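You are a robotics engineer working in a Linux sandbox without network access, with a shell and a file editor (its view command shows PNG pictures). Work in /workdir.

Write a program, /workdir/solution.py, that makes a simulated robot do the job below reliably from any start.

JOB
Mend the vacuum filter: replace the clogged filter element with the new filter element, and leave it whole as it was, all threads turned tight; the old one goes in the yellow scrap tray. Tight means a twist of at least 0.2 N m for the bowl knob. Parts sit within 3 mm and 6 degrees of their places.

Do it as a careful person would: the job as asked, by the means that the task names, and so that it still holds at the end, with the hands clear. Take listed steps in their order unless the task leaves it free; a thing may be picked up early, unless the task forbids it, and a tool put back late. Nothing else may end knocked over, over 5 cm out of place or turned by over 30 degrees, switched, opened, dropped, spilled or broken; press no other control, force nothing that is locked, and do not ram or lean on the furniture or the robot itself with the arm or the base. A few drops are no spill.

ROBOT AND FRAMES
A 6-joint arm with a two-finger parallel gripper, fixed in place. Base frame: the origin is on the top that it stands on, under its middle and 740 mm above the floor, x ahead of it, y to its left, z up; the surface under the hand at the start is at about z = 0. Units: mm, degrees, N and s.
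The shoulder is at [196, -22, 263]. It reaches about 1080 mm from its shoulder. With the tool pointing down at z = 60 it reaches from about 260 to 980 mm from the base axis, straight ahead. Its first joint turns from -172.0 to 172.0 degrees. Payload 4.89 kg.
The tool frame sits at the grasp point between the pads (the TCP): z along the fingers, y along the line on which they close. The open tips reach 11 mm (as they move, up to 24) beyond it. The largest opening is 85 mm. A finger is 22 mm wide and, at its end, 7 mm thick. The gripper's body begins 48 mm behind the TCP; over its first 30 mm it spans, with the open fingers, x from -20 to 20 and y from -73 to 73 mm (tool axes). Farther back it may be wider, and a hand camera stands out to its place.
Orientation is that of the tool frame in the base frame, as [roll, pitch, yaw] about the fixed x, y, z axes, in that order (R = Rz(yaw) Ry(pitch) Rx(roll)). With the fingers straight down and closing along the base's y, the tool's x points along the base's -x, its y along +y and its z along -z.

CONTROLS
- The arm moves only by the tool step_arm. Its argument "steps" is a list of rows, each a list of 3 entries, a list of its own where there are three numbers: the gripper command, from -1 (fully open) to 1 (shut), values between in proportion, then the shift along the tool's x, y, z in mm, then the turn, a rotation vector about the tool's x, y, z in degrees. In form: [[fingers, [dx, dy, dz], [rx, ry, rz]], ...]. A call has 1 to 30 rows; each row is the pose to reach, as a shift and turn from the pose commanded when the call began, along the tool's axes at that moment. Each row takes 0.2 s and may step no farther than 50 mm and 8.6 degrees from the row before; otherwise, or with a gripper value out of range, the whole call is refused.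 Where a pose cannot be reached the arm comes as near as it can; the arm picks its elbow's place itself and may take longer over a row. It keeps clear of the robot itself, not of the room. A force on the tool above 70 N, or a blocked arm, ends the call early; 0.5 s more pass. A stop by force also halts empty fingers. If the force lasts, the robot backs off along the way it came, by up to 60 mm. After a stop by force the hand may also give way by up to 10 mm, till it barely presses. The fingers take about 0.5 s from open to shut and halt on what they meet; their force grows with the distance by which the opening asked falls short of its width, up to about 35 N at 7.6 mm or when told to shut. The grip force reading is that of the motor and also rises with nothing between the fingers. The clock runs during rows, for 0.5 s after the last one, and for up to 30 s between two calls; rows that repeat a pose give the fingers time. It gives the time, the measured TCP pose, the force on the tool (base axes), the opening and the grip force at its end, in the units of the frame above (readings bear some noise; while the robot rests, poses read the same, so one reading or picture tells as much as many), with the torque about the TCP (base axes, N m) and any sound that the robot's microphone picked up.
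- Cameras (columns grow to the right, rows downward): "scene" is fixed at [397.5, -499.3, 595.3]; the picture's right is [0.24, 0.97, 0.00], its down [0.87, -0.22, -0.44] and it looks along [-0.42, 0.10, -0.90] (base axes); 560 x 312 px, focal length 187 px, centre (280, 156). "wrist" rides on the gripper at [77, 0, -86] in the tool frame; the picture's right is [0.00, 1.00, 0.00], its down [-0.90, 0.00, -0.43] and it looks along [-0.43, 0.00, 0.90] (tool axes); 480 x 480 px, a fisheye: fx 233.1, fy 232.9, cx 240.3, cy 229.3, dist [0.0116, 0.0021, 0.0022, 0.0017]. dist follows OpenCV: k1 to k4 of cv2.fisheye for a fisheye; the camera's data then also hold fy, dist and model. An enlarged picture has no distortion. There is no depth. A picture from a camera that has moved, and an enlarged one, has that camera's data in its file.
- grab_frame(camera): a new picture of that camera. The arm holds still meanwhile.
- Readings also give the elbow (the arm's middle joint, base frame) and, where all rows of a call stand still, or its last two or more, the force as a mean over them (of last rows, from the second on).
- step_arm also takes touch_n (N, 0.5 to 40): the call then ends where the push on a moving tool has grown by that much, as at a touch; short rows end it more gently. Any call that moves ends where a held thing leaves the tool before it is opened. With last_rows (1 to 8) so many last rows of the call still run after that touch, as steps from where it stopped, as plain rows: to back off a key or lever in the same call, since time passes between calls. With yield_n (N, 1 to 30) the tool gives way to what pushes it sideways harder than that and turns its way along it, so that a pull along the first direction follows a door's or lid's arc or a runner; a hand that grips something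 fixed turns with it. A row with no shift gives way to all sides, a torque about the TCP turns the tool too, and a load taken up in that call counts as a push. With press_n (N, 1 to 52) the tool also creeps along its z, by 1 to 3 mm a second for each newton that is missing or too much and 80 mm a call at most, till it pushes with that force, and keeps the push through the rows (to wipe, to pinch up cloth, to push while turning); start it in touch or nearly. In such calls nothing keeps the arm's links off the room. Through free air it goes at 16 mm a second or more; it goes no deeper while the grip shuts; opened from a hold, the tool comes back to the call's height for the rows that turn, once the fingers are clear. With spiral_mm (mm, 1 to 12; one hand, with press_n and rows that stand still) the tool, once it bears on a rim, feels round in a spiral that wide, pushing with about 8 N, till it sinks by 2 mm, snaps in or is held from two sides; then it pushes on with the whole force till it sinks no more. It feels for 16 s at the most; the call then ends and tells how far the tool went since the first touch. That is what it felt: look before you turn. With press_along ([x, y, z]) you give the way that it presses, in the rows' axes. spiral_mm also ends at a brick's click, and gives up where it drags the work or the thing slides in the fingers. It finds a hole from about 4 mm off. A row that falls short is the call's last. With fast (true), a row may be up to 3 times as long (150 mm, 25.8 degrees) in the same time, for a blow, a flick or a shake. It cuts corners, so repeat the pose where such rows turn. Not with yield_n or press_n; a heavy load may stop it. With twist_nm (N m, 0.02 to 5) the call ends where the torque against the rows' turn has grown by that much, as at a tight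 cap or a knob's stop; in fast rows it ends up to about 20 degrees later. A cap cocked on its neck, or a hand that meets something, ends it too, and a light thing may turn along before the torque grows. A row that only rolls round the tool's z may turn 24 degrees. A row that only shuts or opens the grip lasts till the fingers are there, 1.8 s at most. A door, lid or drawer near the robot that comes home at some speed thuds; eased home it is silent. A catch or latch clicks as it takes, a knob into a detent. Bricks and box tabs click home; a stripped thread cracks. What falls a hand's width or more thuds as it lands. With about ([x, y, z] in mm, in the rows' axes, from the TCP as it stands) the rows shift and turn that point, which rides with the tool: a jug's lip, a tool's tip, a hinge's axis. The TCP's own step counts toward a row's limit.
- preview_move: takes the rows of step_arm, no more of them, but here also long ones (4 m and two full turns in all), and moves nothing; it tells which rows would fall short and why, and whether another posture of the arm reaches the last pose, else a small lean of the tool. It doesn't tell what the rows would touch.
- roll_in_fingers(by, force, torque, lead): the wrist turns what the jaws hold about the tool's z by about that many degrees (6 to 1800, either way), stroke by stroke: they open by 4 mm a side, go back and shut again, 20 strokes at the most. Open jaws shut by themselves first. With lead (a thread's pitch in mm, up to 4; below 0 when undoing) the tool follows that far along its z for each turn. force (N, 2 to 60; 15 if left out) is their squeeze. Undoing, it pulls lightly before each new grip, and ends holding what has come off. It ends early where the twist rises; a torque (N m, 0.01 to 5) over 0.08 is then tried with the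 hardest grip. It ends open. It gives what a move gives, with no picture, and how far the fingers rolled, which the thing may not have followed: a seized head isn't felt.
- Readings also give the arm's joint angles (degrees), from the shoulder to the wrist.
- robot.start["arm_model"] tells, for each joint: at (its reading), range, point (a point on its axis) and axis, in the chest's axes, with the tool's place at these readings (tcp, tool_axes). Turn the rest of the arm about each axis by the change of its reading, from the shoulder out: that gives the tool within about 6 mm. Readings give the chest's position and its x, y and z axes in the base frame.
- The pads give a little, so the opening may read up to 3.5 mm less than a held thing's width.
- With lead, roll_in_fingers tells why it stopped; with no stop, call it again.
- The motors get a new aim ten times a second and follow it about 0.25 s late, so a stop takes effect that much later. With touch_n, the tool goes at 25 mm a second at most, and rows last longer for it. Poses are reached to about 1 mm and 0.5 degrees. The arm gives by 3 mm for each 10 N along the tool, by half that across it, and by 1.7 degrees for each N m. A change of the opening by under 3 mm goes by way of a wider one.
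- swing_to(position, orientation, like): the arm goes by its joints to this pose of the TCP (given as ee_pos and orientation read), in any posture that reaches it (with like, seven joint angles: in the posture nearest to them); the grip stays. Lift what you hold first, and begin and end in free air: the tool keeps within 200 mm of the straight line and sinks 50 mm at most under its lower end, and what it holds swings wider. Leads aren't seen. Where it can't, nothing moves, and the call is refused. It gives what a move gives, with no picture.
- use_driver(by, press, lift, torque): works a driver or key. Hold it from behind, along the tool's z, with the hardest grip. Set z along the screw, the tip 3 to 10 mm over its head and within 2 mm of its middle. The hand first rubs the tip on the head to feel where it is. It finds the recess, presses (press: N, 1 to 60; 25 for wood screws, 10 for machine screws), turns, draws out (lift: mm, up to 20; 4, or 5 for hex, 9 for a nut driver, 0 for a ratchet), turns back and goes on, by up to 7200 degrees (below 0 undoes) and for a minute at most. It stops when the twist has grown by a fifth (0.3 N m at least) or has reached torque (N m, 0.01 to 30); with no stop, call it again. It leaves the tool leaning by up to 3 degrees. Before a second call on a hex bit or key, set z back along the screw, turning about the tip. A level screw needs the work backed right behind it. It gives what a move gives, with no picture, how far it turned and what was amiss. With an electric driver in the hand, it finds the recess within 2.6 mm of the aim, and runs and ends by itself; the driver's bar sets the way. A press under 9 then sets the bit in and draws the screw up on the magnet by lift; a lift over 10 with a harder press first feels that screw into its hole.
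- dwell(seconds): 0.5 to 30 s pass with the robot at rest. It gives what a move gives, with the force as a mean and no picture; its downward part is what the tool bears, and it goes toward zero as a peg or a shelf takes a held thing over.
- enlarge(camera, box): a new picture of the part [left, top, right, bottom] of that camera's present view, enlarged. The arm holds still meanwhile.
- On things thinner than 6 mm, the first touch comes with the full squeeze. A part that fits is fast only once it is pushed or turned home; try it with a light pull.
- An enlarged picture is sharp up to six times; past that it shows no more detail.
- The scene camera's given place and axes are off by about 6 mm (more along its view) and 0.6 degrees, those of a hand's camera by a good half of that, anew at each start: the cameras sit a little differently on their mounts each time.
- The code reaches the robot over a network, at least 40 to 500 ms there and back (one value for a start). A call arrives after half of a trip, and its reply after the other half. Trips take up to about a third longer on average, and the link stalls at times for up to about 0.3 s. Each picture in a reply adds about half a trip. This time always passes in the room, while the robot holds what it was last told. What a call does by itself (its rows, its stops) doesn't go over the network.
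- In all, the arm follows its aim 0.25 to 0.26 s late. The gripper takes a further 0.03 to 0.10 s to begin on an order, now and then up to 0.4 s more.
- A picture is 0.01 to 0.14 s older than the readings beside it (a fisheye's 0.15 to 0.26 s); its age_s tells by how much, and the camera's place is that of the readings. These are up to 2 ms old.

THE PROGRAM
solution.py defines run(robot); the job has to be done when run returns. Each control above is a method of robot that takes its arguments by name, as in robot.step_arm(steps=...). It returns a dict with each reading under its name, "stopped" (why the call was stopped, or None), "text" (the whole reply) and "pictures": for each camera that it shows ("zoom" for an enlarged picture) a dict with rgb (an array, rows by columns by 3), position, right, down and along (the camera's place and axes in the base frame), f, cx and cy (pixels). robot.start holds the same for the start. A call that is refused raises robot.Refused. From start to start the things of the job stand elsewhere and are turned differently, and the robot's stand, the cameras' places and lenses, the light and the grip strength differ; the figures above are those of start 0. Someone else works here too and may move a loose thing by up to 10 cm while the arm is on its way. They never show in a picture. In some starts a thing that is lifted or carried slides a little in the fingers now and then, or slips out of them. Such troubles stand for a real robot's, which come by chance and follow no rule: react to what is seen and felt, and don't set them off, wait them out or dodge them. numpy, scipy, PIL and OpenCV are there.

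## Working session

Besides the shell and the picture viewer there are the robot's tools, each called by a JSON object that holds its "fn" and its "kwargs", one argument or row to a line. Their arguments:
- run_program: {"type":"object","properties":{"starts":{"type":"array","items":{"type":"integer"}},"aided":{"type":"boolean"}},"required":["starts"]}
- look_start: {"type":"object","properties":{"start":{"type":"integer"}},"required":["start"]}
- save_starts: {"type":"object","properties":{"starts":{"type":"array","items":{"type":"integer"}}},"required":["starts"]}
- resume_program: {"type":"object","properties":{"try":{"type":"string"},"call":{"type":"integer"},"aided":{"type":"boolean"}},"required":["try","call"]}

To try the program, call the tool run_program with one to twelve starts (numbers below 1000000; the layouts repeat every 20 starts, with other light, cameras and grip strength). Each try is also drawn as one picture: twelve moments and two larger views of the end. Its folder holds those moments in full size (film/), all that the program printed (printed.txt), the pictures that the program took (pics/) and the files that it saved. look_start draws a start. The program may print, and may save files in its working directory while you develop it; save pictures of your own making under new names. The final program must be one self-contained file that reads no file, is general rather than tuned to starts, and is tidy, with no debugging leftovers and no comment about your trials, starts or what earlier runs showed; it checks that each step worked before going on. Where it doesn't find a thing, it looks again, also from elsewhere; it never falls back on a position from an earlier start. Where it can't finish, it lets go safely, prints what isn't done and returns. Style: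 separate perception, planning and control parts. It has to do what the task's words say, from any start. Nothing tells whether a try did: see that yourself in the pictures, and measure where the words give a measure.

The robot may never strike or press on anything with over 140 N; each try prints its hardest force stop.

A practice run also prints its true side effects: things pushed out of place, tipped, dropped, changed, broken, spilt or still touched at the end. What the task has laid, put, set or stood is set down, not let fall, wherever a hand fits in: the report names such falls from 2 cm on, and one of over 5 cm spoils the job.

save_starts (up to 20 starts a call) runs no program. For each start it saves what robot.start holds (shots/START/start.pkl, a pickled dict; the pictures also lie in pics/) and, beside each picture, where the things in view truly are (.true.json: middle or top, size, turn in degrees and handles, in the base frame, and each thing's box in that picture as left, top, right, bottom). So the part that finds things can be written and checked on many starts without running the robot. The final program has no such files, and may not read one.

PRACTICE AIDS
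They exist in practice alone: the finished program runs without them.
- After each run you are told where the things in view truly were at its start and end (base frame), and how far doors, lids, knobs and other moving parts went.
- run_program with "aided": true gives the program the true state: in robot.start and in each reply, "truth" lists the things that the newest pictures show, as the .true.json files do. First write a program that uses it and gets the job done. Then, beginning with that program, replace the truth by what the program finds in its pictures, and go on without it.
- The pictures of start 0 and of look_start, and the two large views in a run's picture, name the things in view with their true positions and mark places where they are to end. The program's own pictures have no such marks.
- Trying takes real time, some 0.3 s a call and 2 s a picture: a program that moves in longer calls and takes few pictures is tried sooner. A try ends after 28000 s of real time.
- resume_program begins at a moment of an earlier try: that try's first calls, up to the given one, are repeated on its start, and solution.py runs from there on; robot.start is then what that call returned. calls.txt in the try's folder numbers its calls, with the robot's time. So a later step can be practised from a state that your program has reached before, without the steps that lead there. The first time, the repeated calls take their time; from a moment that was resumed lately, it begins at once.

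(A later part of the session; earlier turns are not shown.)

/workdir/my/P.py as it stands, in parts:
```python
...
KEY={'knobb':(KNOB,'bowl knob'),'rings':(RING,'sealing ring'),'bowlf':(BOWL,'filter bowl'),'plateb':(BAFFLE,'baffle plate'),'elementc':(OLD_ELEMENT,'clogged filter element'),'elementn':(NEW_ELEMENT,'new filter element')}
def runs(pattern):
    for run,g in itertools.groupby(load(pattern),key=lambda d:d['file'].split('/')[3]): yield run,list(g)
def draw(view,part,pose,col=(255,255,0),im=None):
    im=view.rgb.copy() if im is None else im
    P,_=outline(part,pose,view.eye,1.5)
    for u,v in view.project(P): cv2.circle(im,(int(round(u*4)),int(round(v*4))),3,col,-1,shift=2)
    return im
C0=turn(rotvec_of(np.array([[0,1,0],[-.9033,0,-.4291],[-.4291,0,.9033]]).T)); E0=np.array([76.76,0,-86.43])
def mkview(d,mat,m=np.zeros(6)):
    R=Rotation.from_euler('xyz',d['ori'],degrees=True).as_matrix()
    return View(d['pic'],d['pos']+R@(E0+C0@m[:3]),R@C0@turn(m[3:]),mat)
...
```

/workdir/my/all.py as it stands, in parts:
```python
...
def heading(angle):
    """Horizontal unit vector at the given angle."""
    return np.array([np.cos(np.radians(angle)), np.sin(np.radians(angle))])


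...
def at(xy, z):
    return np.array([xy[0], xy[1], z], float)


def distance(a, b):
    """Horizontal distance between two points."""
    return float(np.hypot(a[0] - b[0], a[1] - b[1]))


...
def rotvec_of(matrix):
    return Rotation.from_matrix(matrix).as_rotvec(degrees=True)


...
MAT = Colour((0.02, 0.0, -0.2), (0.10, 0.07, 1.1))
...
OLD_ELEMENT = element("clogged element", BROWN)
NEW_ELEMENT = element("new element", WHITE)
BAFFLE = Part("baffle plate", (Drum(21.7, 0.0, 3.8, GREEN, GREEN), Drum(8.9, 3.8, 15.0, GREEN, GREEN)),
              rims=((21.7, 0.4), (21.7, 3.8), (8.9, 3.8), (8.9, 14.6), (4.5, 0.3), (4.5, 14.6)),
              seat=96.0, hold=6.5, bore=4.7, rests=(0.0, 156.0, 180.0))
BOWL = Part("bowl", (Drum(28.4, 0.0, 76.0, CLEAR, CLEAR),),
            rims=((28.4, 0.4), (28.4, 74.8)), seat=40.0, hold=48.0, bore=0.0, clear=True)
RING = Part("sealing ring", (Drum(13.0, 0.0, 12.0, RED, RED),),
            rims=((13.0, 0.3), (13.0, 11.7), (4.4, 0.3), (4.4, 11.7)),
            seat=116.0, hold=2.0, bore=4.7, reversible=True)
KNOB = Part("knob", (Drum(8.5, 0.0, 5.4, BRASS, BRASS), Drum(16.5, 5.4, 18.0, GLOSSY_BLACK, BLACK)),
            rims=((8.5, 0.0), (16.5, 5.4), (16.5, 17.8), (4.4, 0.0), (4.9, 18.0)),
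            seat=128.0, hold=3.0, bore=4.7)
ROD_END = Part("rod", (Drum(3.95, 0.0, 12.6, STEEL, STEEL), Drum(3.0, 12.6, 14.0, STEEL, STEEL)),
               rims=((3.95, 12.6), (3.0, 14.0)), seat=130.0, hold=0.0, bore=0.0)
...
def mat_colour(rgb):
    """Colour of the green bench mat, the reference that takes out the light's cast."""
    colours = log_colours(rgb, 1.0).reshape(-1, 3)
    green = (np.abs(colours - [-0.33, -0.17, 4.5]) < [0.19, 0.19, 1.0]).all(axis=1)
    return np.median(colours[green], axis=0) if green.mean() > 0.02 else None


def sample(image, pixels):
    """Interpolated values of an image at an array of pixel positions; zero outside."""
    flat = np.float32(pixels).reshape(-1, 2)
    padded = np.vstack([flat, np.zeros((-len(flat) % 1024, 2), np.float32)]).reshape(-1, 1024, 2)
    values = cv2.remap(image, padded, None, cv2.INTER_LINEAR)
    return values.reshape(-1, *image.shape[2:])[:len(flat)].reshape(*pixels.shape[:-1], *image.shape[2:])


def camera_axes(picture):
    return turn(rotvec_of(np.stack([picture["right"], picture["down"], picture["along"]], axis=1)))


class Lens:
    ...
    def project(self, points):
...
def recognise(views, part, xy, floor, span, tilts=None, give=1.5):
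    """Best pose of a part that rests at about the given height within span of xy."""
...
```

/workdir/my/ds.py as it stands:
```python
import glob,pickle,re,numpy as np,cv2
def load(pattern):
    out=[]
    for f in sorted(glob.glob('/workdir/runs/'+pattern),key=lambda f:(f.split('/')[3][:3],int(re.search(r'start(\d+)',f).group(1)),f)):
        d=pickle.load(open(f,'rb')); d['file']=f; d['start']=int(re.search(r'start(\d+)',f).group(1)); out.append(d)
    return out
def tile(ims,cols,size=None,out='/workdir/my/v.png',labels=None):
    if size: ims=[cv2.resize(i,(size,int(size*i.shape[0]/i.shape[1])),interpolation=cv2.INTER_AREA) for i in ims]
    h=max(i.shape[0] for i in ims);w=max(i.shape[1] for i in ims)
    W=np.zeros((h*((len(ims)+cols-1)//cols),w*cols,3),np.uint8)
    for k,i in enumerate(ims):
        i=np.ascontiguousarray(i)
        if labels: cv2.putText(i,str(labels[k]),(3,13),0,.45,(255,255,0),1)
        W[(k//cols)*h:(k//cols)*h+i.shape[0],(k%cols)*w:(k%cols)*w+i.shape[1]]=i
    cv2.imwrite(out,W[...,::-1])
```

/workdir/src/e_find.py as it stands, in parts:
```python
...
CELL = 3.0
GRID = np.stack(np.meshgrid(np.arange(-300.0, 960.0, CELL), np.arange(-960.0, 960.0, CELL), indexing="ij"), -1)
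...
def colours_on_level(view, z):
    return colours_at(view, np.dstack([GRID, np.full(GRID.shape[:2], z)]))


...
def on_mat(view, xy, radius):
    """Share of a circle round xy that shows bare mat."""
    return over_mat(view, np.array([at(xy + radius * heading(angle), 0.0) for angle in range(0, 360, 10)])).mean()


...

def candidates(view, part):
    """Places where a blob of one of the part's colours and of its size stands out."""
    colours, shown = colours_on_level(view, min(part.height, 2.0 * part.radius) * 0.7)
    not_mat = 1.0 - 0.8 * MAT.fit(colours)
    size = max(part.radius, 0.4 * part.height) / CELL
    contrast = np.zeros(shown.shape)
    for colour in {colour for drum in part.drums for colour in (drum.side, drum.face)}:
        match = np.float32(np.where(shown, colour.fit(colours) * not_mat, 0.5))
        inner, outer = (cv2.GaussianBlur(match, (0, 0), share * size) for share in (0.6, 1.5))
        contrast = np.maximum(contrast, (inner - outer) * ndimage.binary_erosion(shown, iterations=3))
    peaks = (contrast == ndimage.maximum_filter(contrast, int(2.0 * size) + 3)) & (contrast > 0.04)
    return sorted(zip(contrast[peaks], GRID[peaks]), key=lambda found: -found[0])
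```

View /workdir/my/v.png

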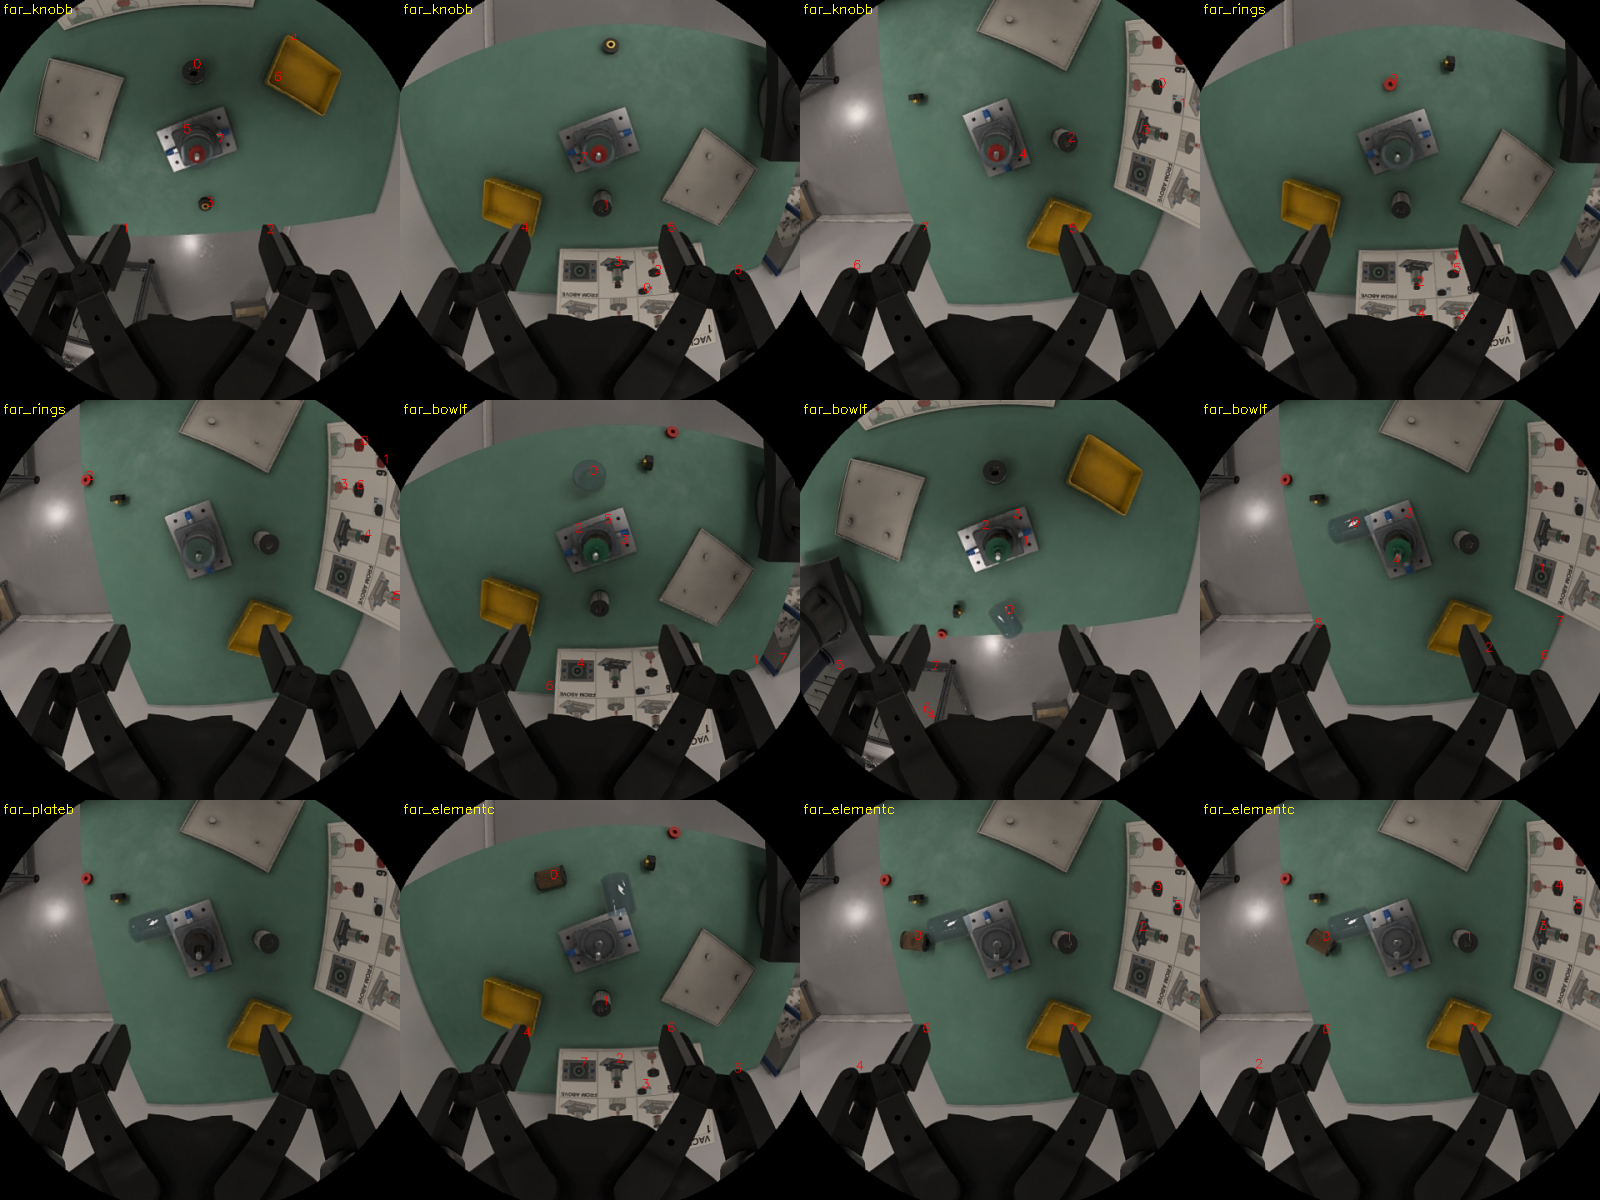

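```bash
cd /workdir; grep -h "roll_in_fingers\|spiral\|left the tool" runs/013_start*/log.txt | sed 's/o\[[^]]*\] //' | cut -c1-420 | head -24; python3 - <<'E'
import pickle
st=pickle.load(open('/workdir/shots/0/start.pkl','rb')); print(st.keys()); print(st['arm_model'])
E
ls runs/013_start0 | tr '\n' ' ' | cut -c1-1500; cat runs/013_start0/printed.txt | tail -20
```

```text
  #10 76.2 roll_in_fingers {'by': -1800, 'lead': -1.25, 'force': 25, 'torque': 1.0} p[233.7, -451.8, 157.3] F[-0.26, -0.15, -0.03] Tz0.03 gap49.2 j7 -150.6 fingers rolled: -870.0 | strokes: 6
  #11 137.7 roll_in_fingers {'by': -1800, 'lead': -1.25, 'force': 25} p[234.2, -451.6, 159.7] F[0.06, -0.21, -0.53] Tz0.0 gap49.2 j7 -150.2 fingers rolled: -720.0 | strokes: 5
  #12 195.6 roll_in_fingers {'by': -1800, 'lead': -1.25, 'force': 25} p[233.7, -452.1, 166.4] F[-0.4, -0.1, -0.5] Tz-0.03 gap32.5 j7 -150.5 fingers rolled: -720.0 | strokes: 5 | stopped: it has come off its thread and is still held
  #146 386.3 3 {'press_n': 10, 'spiral_mm': 4} p[234.5, -451.0, 125.9] F[-0.21, 0.96, 3.9] Tz-0.04 gap17.0 j7 0.5 the tool went since the first touch: [1.0, 1.4, 0.2] | stopped in row 3: it sank and bears again, or is held from two sides; the commanded pose is now the measured one
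  #172 424.3 3 {'press_n': 10, 'spiral_mm': 4} p[234.4, -450.5, 108.0] F[-0.41, 1.49, 2.78] Tz-0.01 gap56.0 j7 0.2 the tool went since the first touch: [0.2, 1.1, -30.2] | stopped in row 3: it sank and bears again, or is held from two sides; the commanded pose is now the measured one
  #198 459.9 3 {'press_n': 10, 'spiral_mm': 4} p[233.8, -451.1, 141.6] F[0.13, 1.67, 4.63] Tz0.0 gap25.7 j7 -0.2 the tool went since the first touch: [0.2, 1.3, -27.1] | stopped in row 3: it sank and bears again, or is held from two sides; the commanded pose is now the measured one
  #224 492.9 3 {'press_n': 10, 'spiral_mm': 4} p[234.4, -452.4, 161.4] F[-0.18, 2.76, 6.02] Tz0.0 gap32.7 j7 0.1 the tool went since the first touch: [-0.1, 1.2, -7.7] | stopped in row 3: it sank and bears again, or is held from two sides; the commanded pose is now the measured one
  #226 557.8 roll_in_fingers {'by': 1800, 'lead': 1.25, 'force': 25, 'torque': 0.4} p[233.8, -451.9, 158.3] F[-0.35, -0.17, -0.14] Tz-0.03 gap48.6 j7 150.2 fingers rolled: 1050.0 | strokes: 7
  #228 619.5 roll_in_fingers {'by': 1800, 'lead': 1.25, 'force': 25, 'torque': 0.4} p[234.0, -452.3, 154.3] F[0.07, -0.01, -0.14] Tz0.02 gap48.6 j7 149.6 fingers rolled: 900.0 | strokes: 6
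  #230 654.1 roll_in_fingers {'by': 1800, 'lead': 1.25, 'force': 25, 'torque': 0.4} p[233.9, -451.4, 153.4] F[-0.21, 0.22, -0.09] Tz-0.02 gap48.6 j7 -27.6 fingers rolled: 233.0 | strokes: 4 | stopped: the twist at the wrist rose to the torque asked for
  #10 75.9 roll_in_fingers {'by': -1800, 'lead': -1.25, 'force': 25, 'torque': 1.0} p[436.4, -278.2, 156.3] F[-0.16, -0.05, -0.09] Tz-0.05 gap50.5 j7 -150.1 fingers rolled: -870.0 | strokes: 6
  #11 150.5 roll_in_fingers {'by': -1800, 'lead': -1.25, 'force': 25} p[436.4, -278.2, 159.7] F[-0.1, 0.04, -0.01] Tz0.01 gap50.1 j7 -149.9 fingers rolled: -900.0 | strokes: 6
  #12 210.9 roll_in_fingers {'by': -1800, 'lead': -1.25, 'force': 25} p[436.9, -277.2, 167.2] F[-0.5, 0.3, -1.1] Tz0.0 gap32.7 j7 -149.8 fingers rolled: -720.0 | strokes: 5 | stopped: it has come off its thread and is still held
  #165 401.9 5  p[435.4, -276.4, 228.3] F[0.8, 0.8, 1.2] Tz0.01 gap0.0 j7 0.3 heard: thud | stopped in row 5: the held thing left the tool; the commanded pose is now the measured one
  #10 74.7 roll_in_fingers {'by': -1800, 'lead': -1.25, 'force': 25, 'torque': 1.0} p[196.4, -517.6, 158.1] F[0.09, -0.1, -0.25] Tz0.0 gap50.7 j7 -150.0 fingers rolled: -870.0 | strokes: 6
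  #11 147.8 roll_in_fingers {'by': -1800, 'lead': -1.25, 'force': 25} p[196.8, -517.3, 161.3] F[0.1, 0.19, -0.08] Tz0.02 gap50.7 j7 -149.2 fingers rolled: -900.0 | strokes: 6
  #12 192.7 roll_in_fingers {'by': -1800, 'lead': -1.25, 'force': 25} p[196.1, -517.2, 168.5] F[0.1, -0.2, -0.4] Tz-0.02 gap34.2 j7 -149.9 fingers rolled: -540.0 | strokes: 4 | stopped: it has come off its thread and is still held
  #169 374.2 3 {'press_n': 10, 'spiral_mm': 4} p[195.0, -517.4, 128.3] F[0.51, 1.13, 4.71] Tz-0.01 gap17.1 j7 -0.6 the tool went since the first touch: [-0.9, 1.1, 0.8] | stopped in row 3: it sank and bears again, or is held from two sides; the commanded pose is now the measured one
  #219 431.9 3 {'press_n': 10, 'spiral_mm': 4} p[196.3, -516.0, 142.0] F[-0.17, 0.86, 5.2] Tz0.01 gap24.3 j7 0.3 the tool went since the first touch: [0.3, 1.6, 0.2] | stopped in row 3: it sank and bears again, or is held from two sides; the commanded pose is now the measured one
  #245 516.9 roll_in_fingers {'by': 1800, 'lead': 1.25, 'force': 25, 'torque': 0.4} p[196.1, -517.1, 156.7] F[0.07, -0.12, 0.08] Tz0.01 gap50.1 j7 150.5 fingers rolled: 1050.0 | strokes: 7
  #247 578.6 roll_in_fingers {'by': 1800, 'lead': 1.25, 'force': 25, 'torque': 0.4} p[196.3, -517.2, 153.4] F[-0.21, -0.33, 0.14] Tz0.01 gap50.1 j7 150.2 fingers rolled: 900.0 | strokes: 6
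  #249 613.6 roll_in_fingers {'by': 1800, 'lead': 1.25, 'force': 25, 'torque': 0.4} p[195.8, -516.1, 152.6] F[0.06, 0.06, 0.03] Tz0.03 gap48.9 j7 -22.4 fingers rolled: 234.0 | strokes: 4 | stopped: the twist at the wrist rose to the torque asked for
dict_keys(['stopped', 'text', 'time', 'ee_pos', 'orientation', 'force', 'ft_torque', 'finger_gap', 'grip_force', 'joint angles', 'elbow', 'chest position', 'chest axes', 'pictures', 'arm_model'])
{'at': [-99.33, 16.39, 0.0, 88.1, 104.49, 90.0, -99.32], 'range': [[-170.0, 170.0], [-95.0, 112.0], [0.0, 0.0], [2.0, 164.0], [-66.0, 273.0], [-170.0, 170.0], [-175.0, 175.0]], 'point': [[60.0, 0.0, 0.0], [196.2, -22.4, 0.0], [196.2, -22.4, 0.0], [47.5, -119.5, 407.8], [-14.1, -494.0, 309.7], [111.3, -514.6, 309.7], [95.1, -613.2, 209.7]], 'axis': [[0.0, 0.0, 1.0], [0.9868, -0.1621, 0.0], [0.0, 0.0, 0.0], [0.9868, -0.1621, 0.0], [-0.9868, 0.1621, 0.0], [0.1621, 0.9868, 0.0], [0.0001, 0.0, -1.0]], 'slides': [False, False, False, False, False, False, False], 'tcp': [95.1, -613.2, 67.6], 'tool_axes': [[-1.0, 0.0001, -0.0001], [0.0001, 1.0, 0.0], [0.0001, 0.0, -1.0]]}
calls.txt d002_survey0.pkl d004_survey1.pkl d009_h0_knobb.pkl d014_off_knob.pkl d017_h1_knobb.pkl d020_h2_knobb.pkl d026_after_knobb.pkl d029_s_rings.pkl d033_h0_rings.pkl d036_h1_rings.pkl d039_h2_rings.pkl d045_after_rings.pkl d048_s_bowlf.pkl d052_h0_bowlf.pkl d055_h1_bowlf.pkl d058_h2_bowlf.pkl d064_after_bowlf.pkl d067_s_plateb.pkl d071_h0_plateb.pkl d074_h1_plateb.pkl d077_h2_plateb.pkl d083_after_plateb.pkl d086_s_elementc.pkl d090_h0_elementc.pkl d093_h1_elementc.pkl d094_tray.pkl d097_h2_elementc.pkl d103_after_elementc.pkl d105_over_elementn.pkl d109_close_elementn.pkl d113_h0_elementn.pkl d116_h1_elementn.pkl d118_h3_elementn.pkl d121_in_elementn.pkl d126_on_elementn.pkl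 d129_over_plateb.pkl d133_close_plateb.pkl d137_h0_plateb.pkl d140_h1_plateb.pkl d142_h3_plateb.pkl d145_stuck_plateb.pkl d147_in_plateb.pkl d152_on_plateb.pkl d155_over_bowlf.pkl d159_close_bowlf.pkl d163_h0_bowlf.pkl d166_h1_bowlf.pkl d168_h3_bowlf.pkl d171_stuck_bowlf.pkl d173_in_bowlf.pkl d178_on_bowlf.pkl d181_over_rings.pkl d185_close_rings.pkl d189_h0_rings.pkl d192_h1_rings.pkl d194_h3_rings.pkl d197_stuck_rings.pkl d199_in_rings.pkl d204_on_rings.pkl d207_over_knobb.pkl d211_close_knobb.pkl d215_h0_knobb.pkl d218_h1_knobb.pkl d220_h3_knobb.pkl d223_stuck_knobb.pkl d225_in_knobb.pkl d227_screw.pkl d229_screw.pkl d231_screw.pkl d234_end.pkl film film.png log.txt pics printed.txt solution.py 
```

```bash
cd /workdir; python3 - <<'E'
p='/workdir/src/e_find.py'; s=open(p).read()
i=s.index("def candidates")
s=s[:i]+'''def candidates(view, part):
    """Places where a blob of the part's colours and size stands out, each with a merit."""
    colours, shown = colours_on_level(view, min(part.height, 2.0 * part.radius) * 0.7)
    not_mat = 1.0 - 0.8 * MAT.fit(colours)
    fits = [colour.fit(colours) for colour in {c for drum in part.drums for c in (drum.side, drum.face)}]
    size = max(part.radius, 0.4 * part.height) / CELL
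    contrast = np.zeros(shown.shape)
    for fit in [*fits, np.max(fits, axis=0)]:
        match = np.float32(np.where(shown, fit * not_mat, 0.5))
        inner, outer = (cv2.GaussianBlur(match, (0, 0), share * size) for share in (0.6, 1.5))
        contrast = np.maximum(contrast, (inner - outer) * ndimage.binary_erosion(shown, iterations=3))
    peaks = (contrast == ndimage.maximum_filter(contrast, int(2.0 * size) + 3)) & (contrast > 0.12)
    return [(merit * (0.3 + on_mat(view, xy, 45.0) + on_mat(view, xy, 150.0)), xy)
            for merit, xy in zip(contrast[peaks], GRID[peaks])]
'''
open(p,'w').write(s)
E
cd my; cat > t.py <<'E'
from P import *
def rk(v,part,e,f):
    c=sorted([(m*np.exp(-distance(xy,f)/600),xy) for m,xy in candidates(v,part) if distance(xy,f)>30],key=lambda c:-c[0])
    r=[i for i,(s,xy) in enumerate(c) if e and distance(xy,e['centre'])<27]
    return r[0] if r else None
print([rk(mkview(d,mat_colour(d['pic']['rgb'])),NEW_ELEMENT,d['truth']['new filter element'],d['truth']['filter head']['centre']) for run,g in runs('01[12]_start*/d*survey[02].pkl') for d in g])
R={}
for run,g in runs('014_start*/d*far_*.pkl'):
    for d in g:
        part,name=KEY[d['tag'].split('_')[1]]
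        R.setdefault(name,[]).append(rk(mkview(d,mat_colour(d['pic']['rgb'])),part,d['truth'][name],d['truth']['filter head']['centre']))
print(R)
ims=[];lab=[]
for run,g in runs('013_start*/d*.pkl'):
    mat=mat_colour(g[0]['pic']['rgb'])
    for d in g:
        if not d['tag'].startswith(('s_','on_')): continue
        v=mkview(d,mat); f=np.array(d['truth']['filter head']['centre'][:2]); part,name=KEY[d['tag'].split('_')[1]]
        r=recognise([v],ROD_END,f,130,8,[0.],give=.5)
        sc={p.name[:7]:round(recognise([v],p,r.centre,p.seat,3,[0.],give=3).score,2) for p in(OLD_ELEMENT,NEW_ELEMENT,BAFFLE,BOWL,RING,KNOB)}
        q=recognise([v],part,r.centre,part.seat,3,[0.],give=3)
        print(run[9:],d['tag'],'rod',r.centre[:2]-f,round(r.score,2),'part-rod',q.centre-at(r.centre,part.seat+part.height/2),*sc.values())
        if run.endswith('0'): ims.append(draw(v,part,q,(255,0,255),draw(v,ROD_END,r))); lab.append(d['tag'])
tile(ims,4,400,labels=lab)
E
python3 t.py
```

```text
[0, 0, 0, 0, 7, 7, 2, 0, 0, 0, 6, 5, 0, 0, 0, 0, 0, 0, 6, 8, 0, 0, 5, 3, 0, 0, 0, 0, 8, 10, 0, 0, 0, 0, 0, 0, 6, 5, 0, 0]
{'bowl knob': [1, 2, 3, 3, 1, 0, 0, 0, 0, 4], 'sealing ring': [0, 0, 0, 0, 0, None, 0, 0, 0], 'filter bowl': [0, 0, 0, 0, 0, 0, 0, 0, 0, 0, 0], 'baffle plate': [None, 0, 0, 0, 0, 0, 0, 0], 'clogged filter element': [1, 1, 1, 0, 0, 0, 0, 0, 0, None], 'new filter element': [0, 0, 0, 0, 1, 0, 3, 1, 2, 0, 0, 0]}
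0 s_rings rod [5.1  1.62] 0.46 part-rod [-0.12 -2.36 -4.29] 0.04 0.12 0.04 0.24 0.66 0.03
0 s_bowlf rod [5.28 1.23] 0.5 part-rod [-2.3   1.78 -0.15] 0.05 0.14 0.05 0.21 0.02 0.02
0 s_plateb rod [5.07 1.54] 0.47 part-rod [-0.09 -2.15 -4.51] 0.27 0.1 0.57 0.04 0.02 0.02
0 s_elementc rod [5.4  1.41] 0.48 part-rod [ 0.51 -0.92 -0.96] 0.57 0.39 0.03 0.06 0.02 0.05
0 on_elementn rod [5.35 1.5 ] 0.48 part-rod [-0.21 -1.44 -1.36] 0.35 0.51 0.03 0.08 0.02 0.06
0 on_plateb rod [5.13 1.18] 0.47 part-rod [ 0.69 -1.91 -4.53] 0.09 0.26 0.57 0.07 0.02 0.02
0 on_bowlf rod [5.08 1.65] 0.5 part-rod [-1.85 -0.73 -0.98] 0.04 0.18 0.06 0.21 0.02 0.03
0 on_rings rod [5.35 1.52] 0.47 part-rod [ 0.39 -2.69 -4.18] 0.03 0.12 0.04 0.2 0.67 0.03
2 s_rings rod [ 2.09 -4.03] 0.52 part-rod [ 0.49 -0.15 -0.51] 0.03 0.1 0.04 0.28 0.68 0.03
2 s_bowlf rod [ 2.18 -3.95] 0.53 part-rod [-0.79  0.25 -0.81] 0.03 0.09 0.05 0.34 0.02 0.02
2 s_plateb rod [ 2.25 -3.97] 0.48 part-rod [-0.42 -0.13 -0.47] 0.24 0.08 0.58 0.05 0.03 0.02
2 s_elementc rod [ 2.2  -4.14] 0.41 part-rod [-1.12  0.71  2.54] 0.55 0.4 0.05 0.06 0.03 0.04
2 on_elementn rod [ 1.87 -3.97] 0.42 part-rod [-0.13  1.52  2.72] 0.4 0.57 0.04 0.08 0.02 0.04
2 on_plateb rod [ 2.05 -4.11] 0.49 part-rod [0.15 0.07 0.41] 0.05 0.18 0.57 0.07 0.03 0.02
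7 s_rings rod [-4.05  3.27] 0.53 part-rod [0.31 2.12 3.73] 0.03 0.08 0.04 0.19 0.68 0.04
7 s_bowlf rod [-3.94  2.65] 0.5 part-rod [-0.22  2.66  1.97] 0.04 0.09 0.05 0.25 0.02 0.03
7 s_plateb rod [-4.07  2.91] 0.46 part-rod [-0.6   2.99  3.82] 0.12 0.06 0.56 0.04 0.03 0.02
7 s_elementc rod [-3.74  2.86] 0.43 part-rod [-0.24  3.74  6.6 ] 0.51 0.36 0.04 0.05 0.02 0.05
7 on_elementn rod [-3.96  3.17] 0.45 part-rod [0.28 3.38 6.52] 0.34 0.49 0.04 0.07 0.03 0.05
7 on_plateb rod [-3.61  3.03] 0.45 part-rod [-0.68  2.8   3.6 ] 0.07 0.17 0.56 0.06 0.03 0.02
7 on_bowlf rod [-3.67  3.06] 0.5 part-rod [-0.18  2.39  3.79] 0.03 0.09 0.05 0.32 0.02 0.03
7 on_rings rod [-3.81  3.31] 0.52 part-rod [0.19 2.96 3.79] 0.03 0.09 0.04 0.28 0.65 0.02
```

View /workdir/my/v.png

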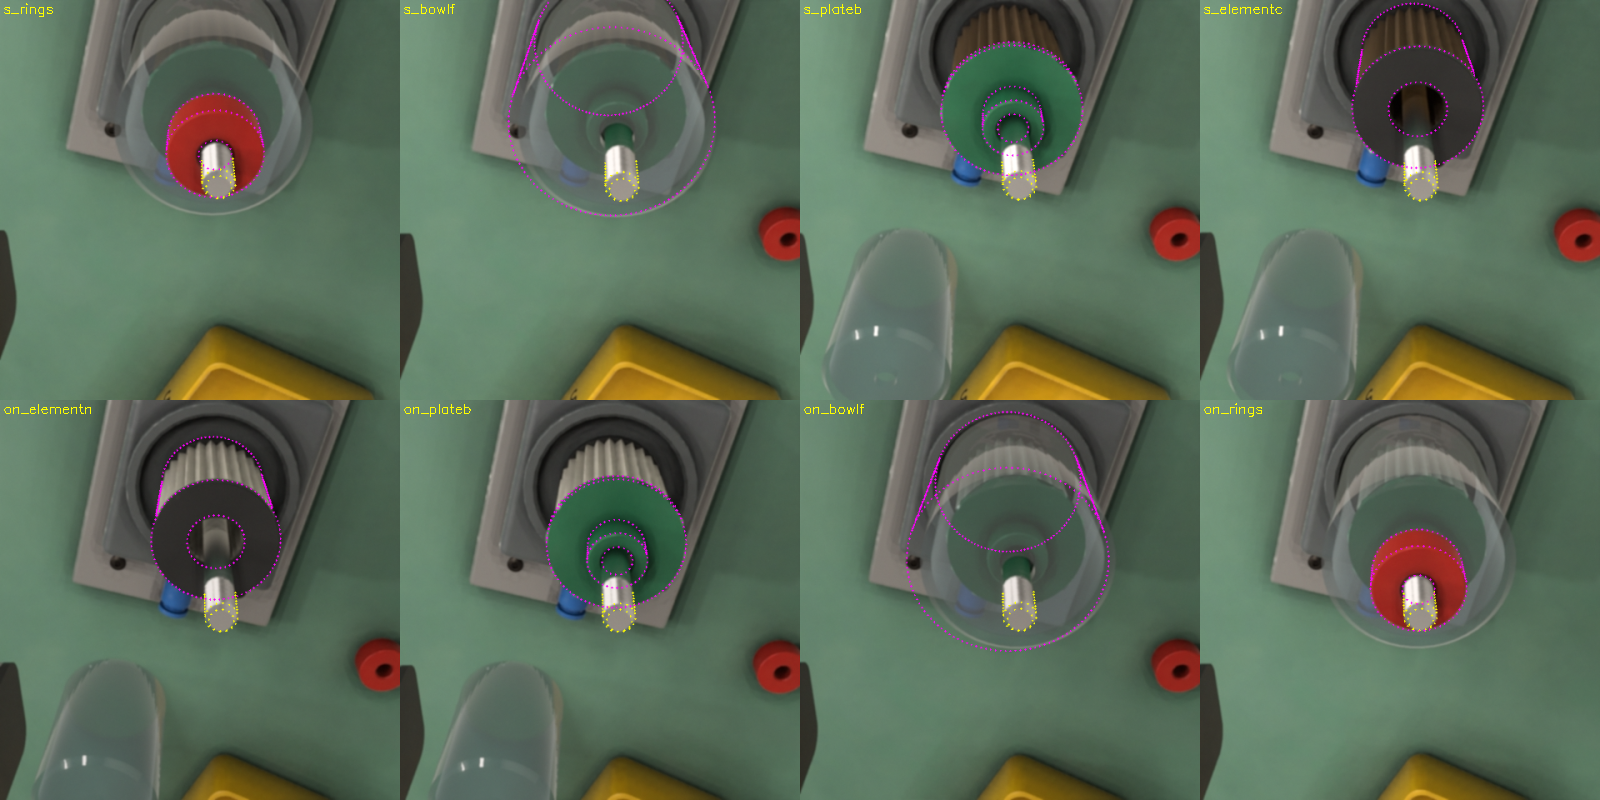

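```bash
cd /workdir/my; cat > t.py <<'E'
from P import *
import pickle
cal=pickle.load(open('cal.pkl','rb'))
for d in load('014_start1/d*farz*.pkl')[:6]:
    R=Rotation.from_euler('xyz',d['ori'],degrees=True).as_matrix(); p=d['pic']
    print(rotvec_of((R@C0).T@camera_axes(p)),round(p['f']),round(p['cx']),round(p['cy']),p['rgb'].shape,p.get('model'))
ims=[]
for run,g in runs('011_start[125]/d*.pkl'):
    s=g[0]['start']; mat,m=cal[s][:2]; t=g[0]['truth']['filter head']; c=np.array(t['centre'][:2])
    V=[mkview(d,mat,m) for d in g if d['tag'].startswith('survey')]
    a=np.arange(-80,80,.5); X,Y=np.meshgrid(a,a); P=c+X[...,None]*heading(t['yaw'])+Y[...,None]*heading(t['yaw']+90)
    M=(abs(X)>50)&(abs(X)<70)&(abs(Y)>22)&(abs(Y)<45); out=[]
    for z in range(0,16,2):
        I=[sample(v.colours[...,2].copy(),v.project(np.dstack([P,np.full(X.shape,z)]))) for v in V]
        I=[(i-cv2.GaussianBlur(i,(0,0),10))[M] for i in I]
        out.append(np.corrcoef(I)[np.triu_indices(4,1)].mean())
    print(run,np.array(out))
E
python3 t.py
```

```text
[ 0.11  0.03 -0.08] 1356 187 144 (480, 480, 3) None
[-0.18  0.07  0.16] 718 174 945 (480, 480, 3) None
[0.   0.1  0.04] 867 696 764 (480, 480, 3) None
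[-0.29  0.01  0.17] 978 283 869 (480, 480, 3) None
[0.07 0.17 0.14] 653 771 772 (480, 480, 3) None
[-0.18 -0.    0.18] 886 283 859 (480, 480, 3) None
011_start1 [0.46 0.54 0.62 0.69 0.72 0.72 0.68 0.6 ]
011_start2 [0.41 0.51 0.6  0.68 0.73 0.75 0.73 0.68]
011_start5 [0.29 0.39 0.5  0.61 0.7  0.76 0.78 0.75]
```

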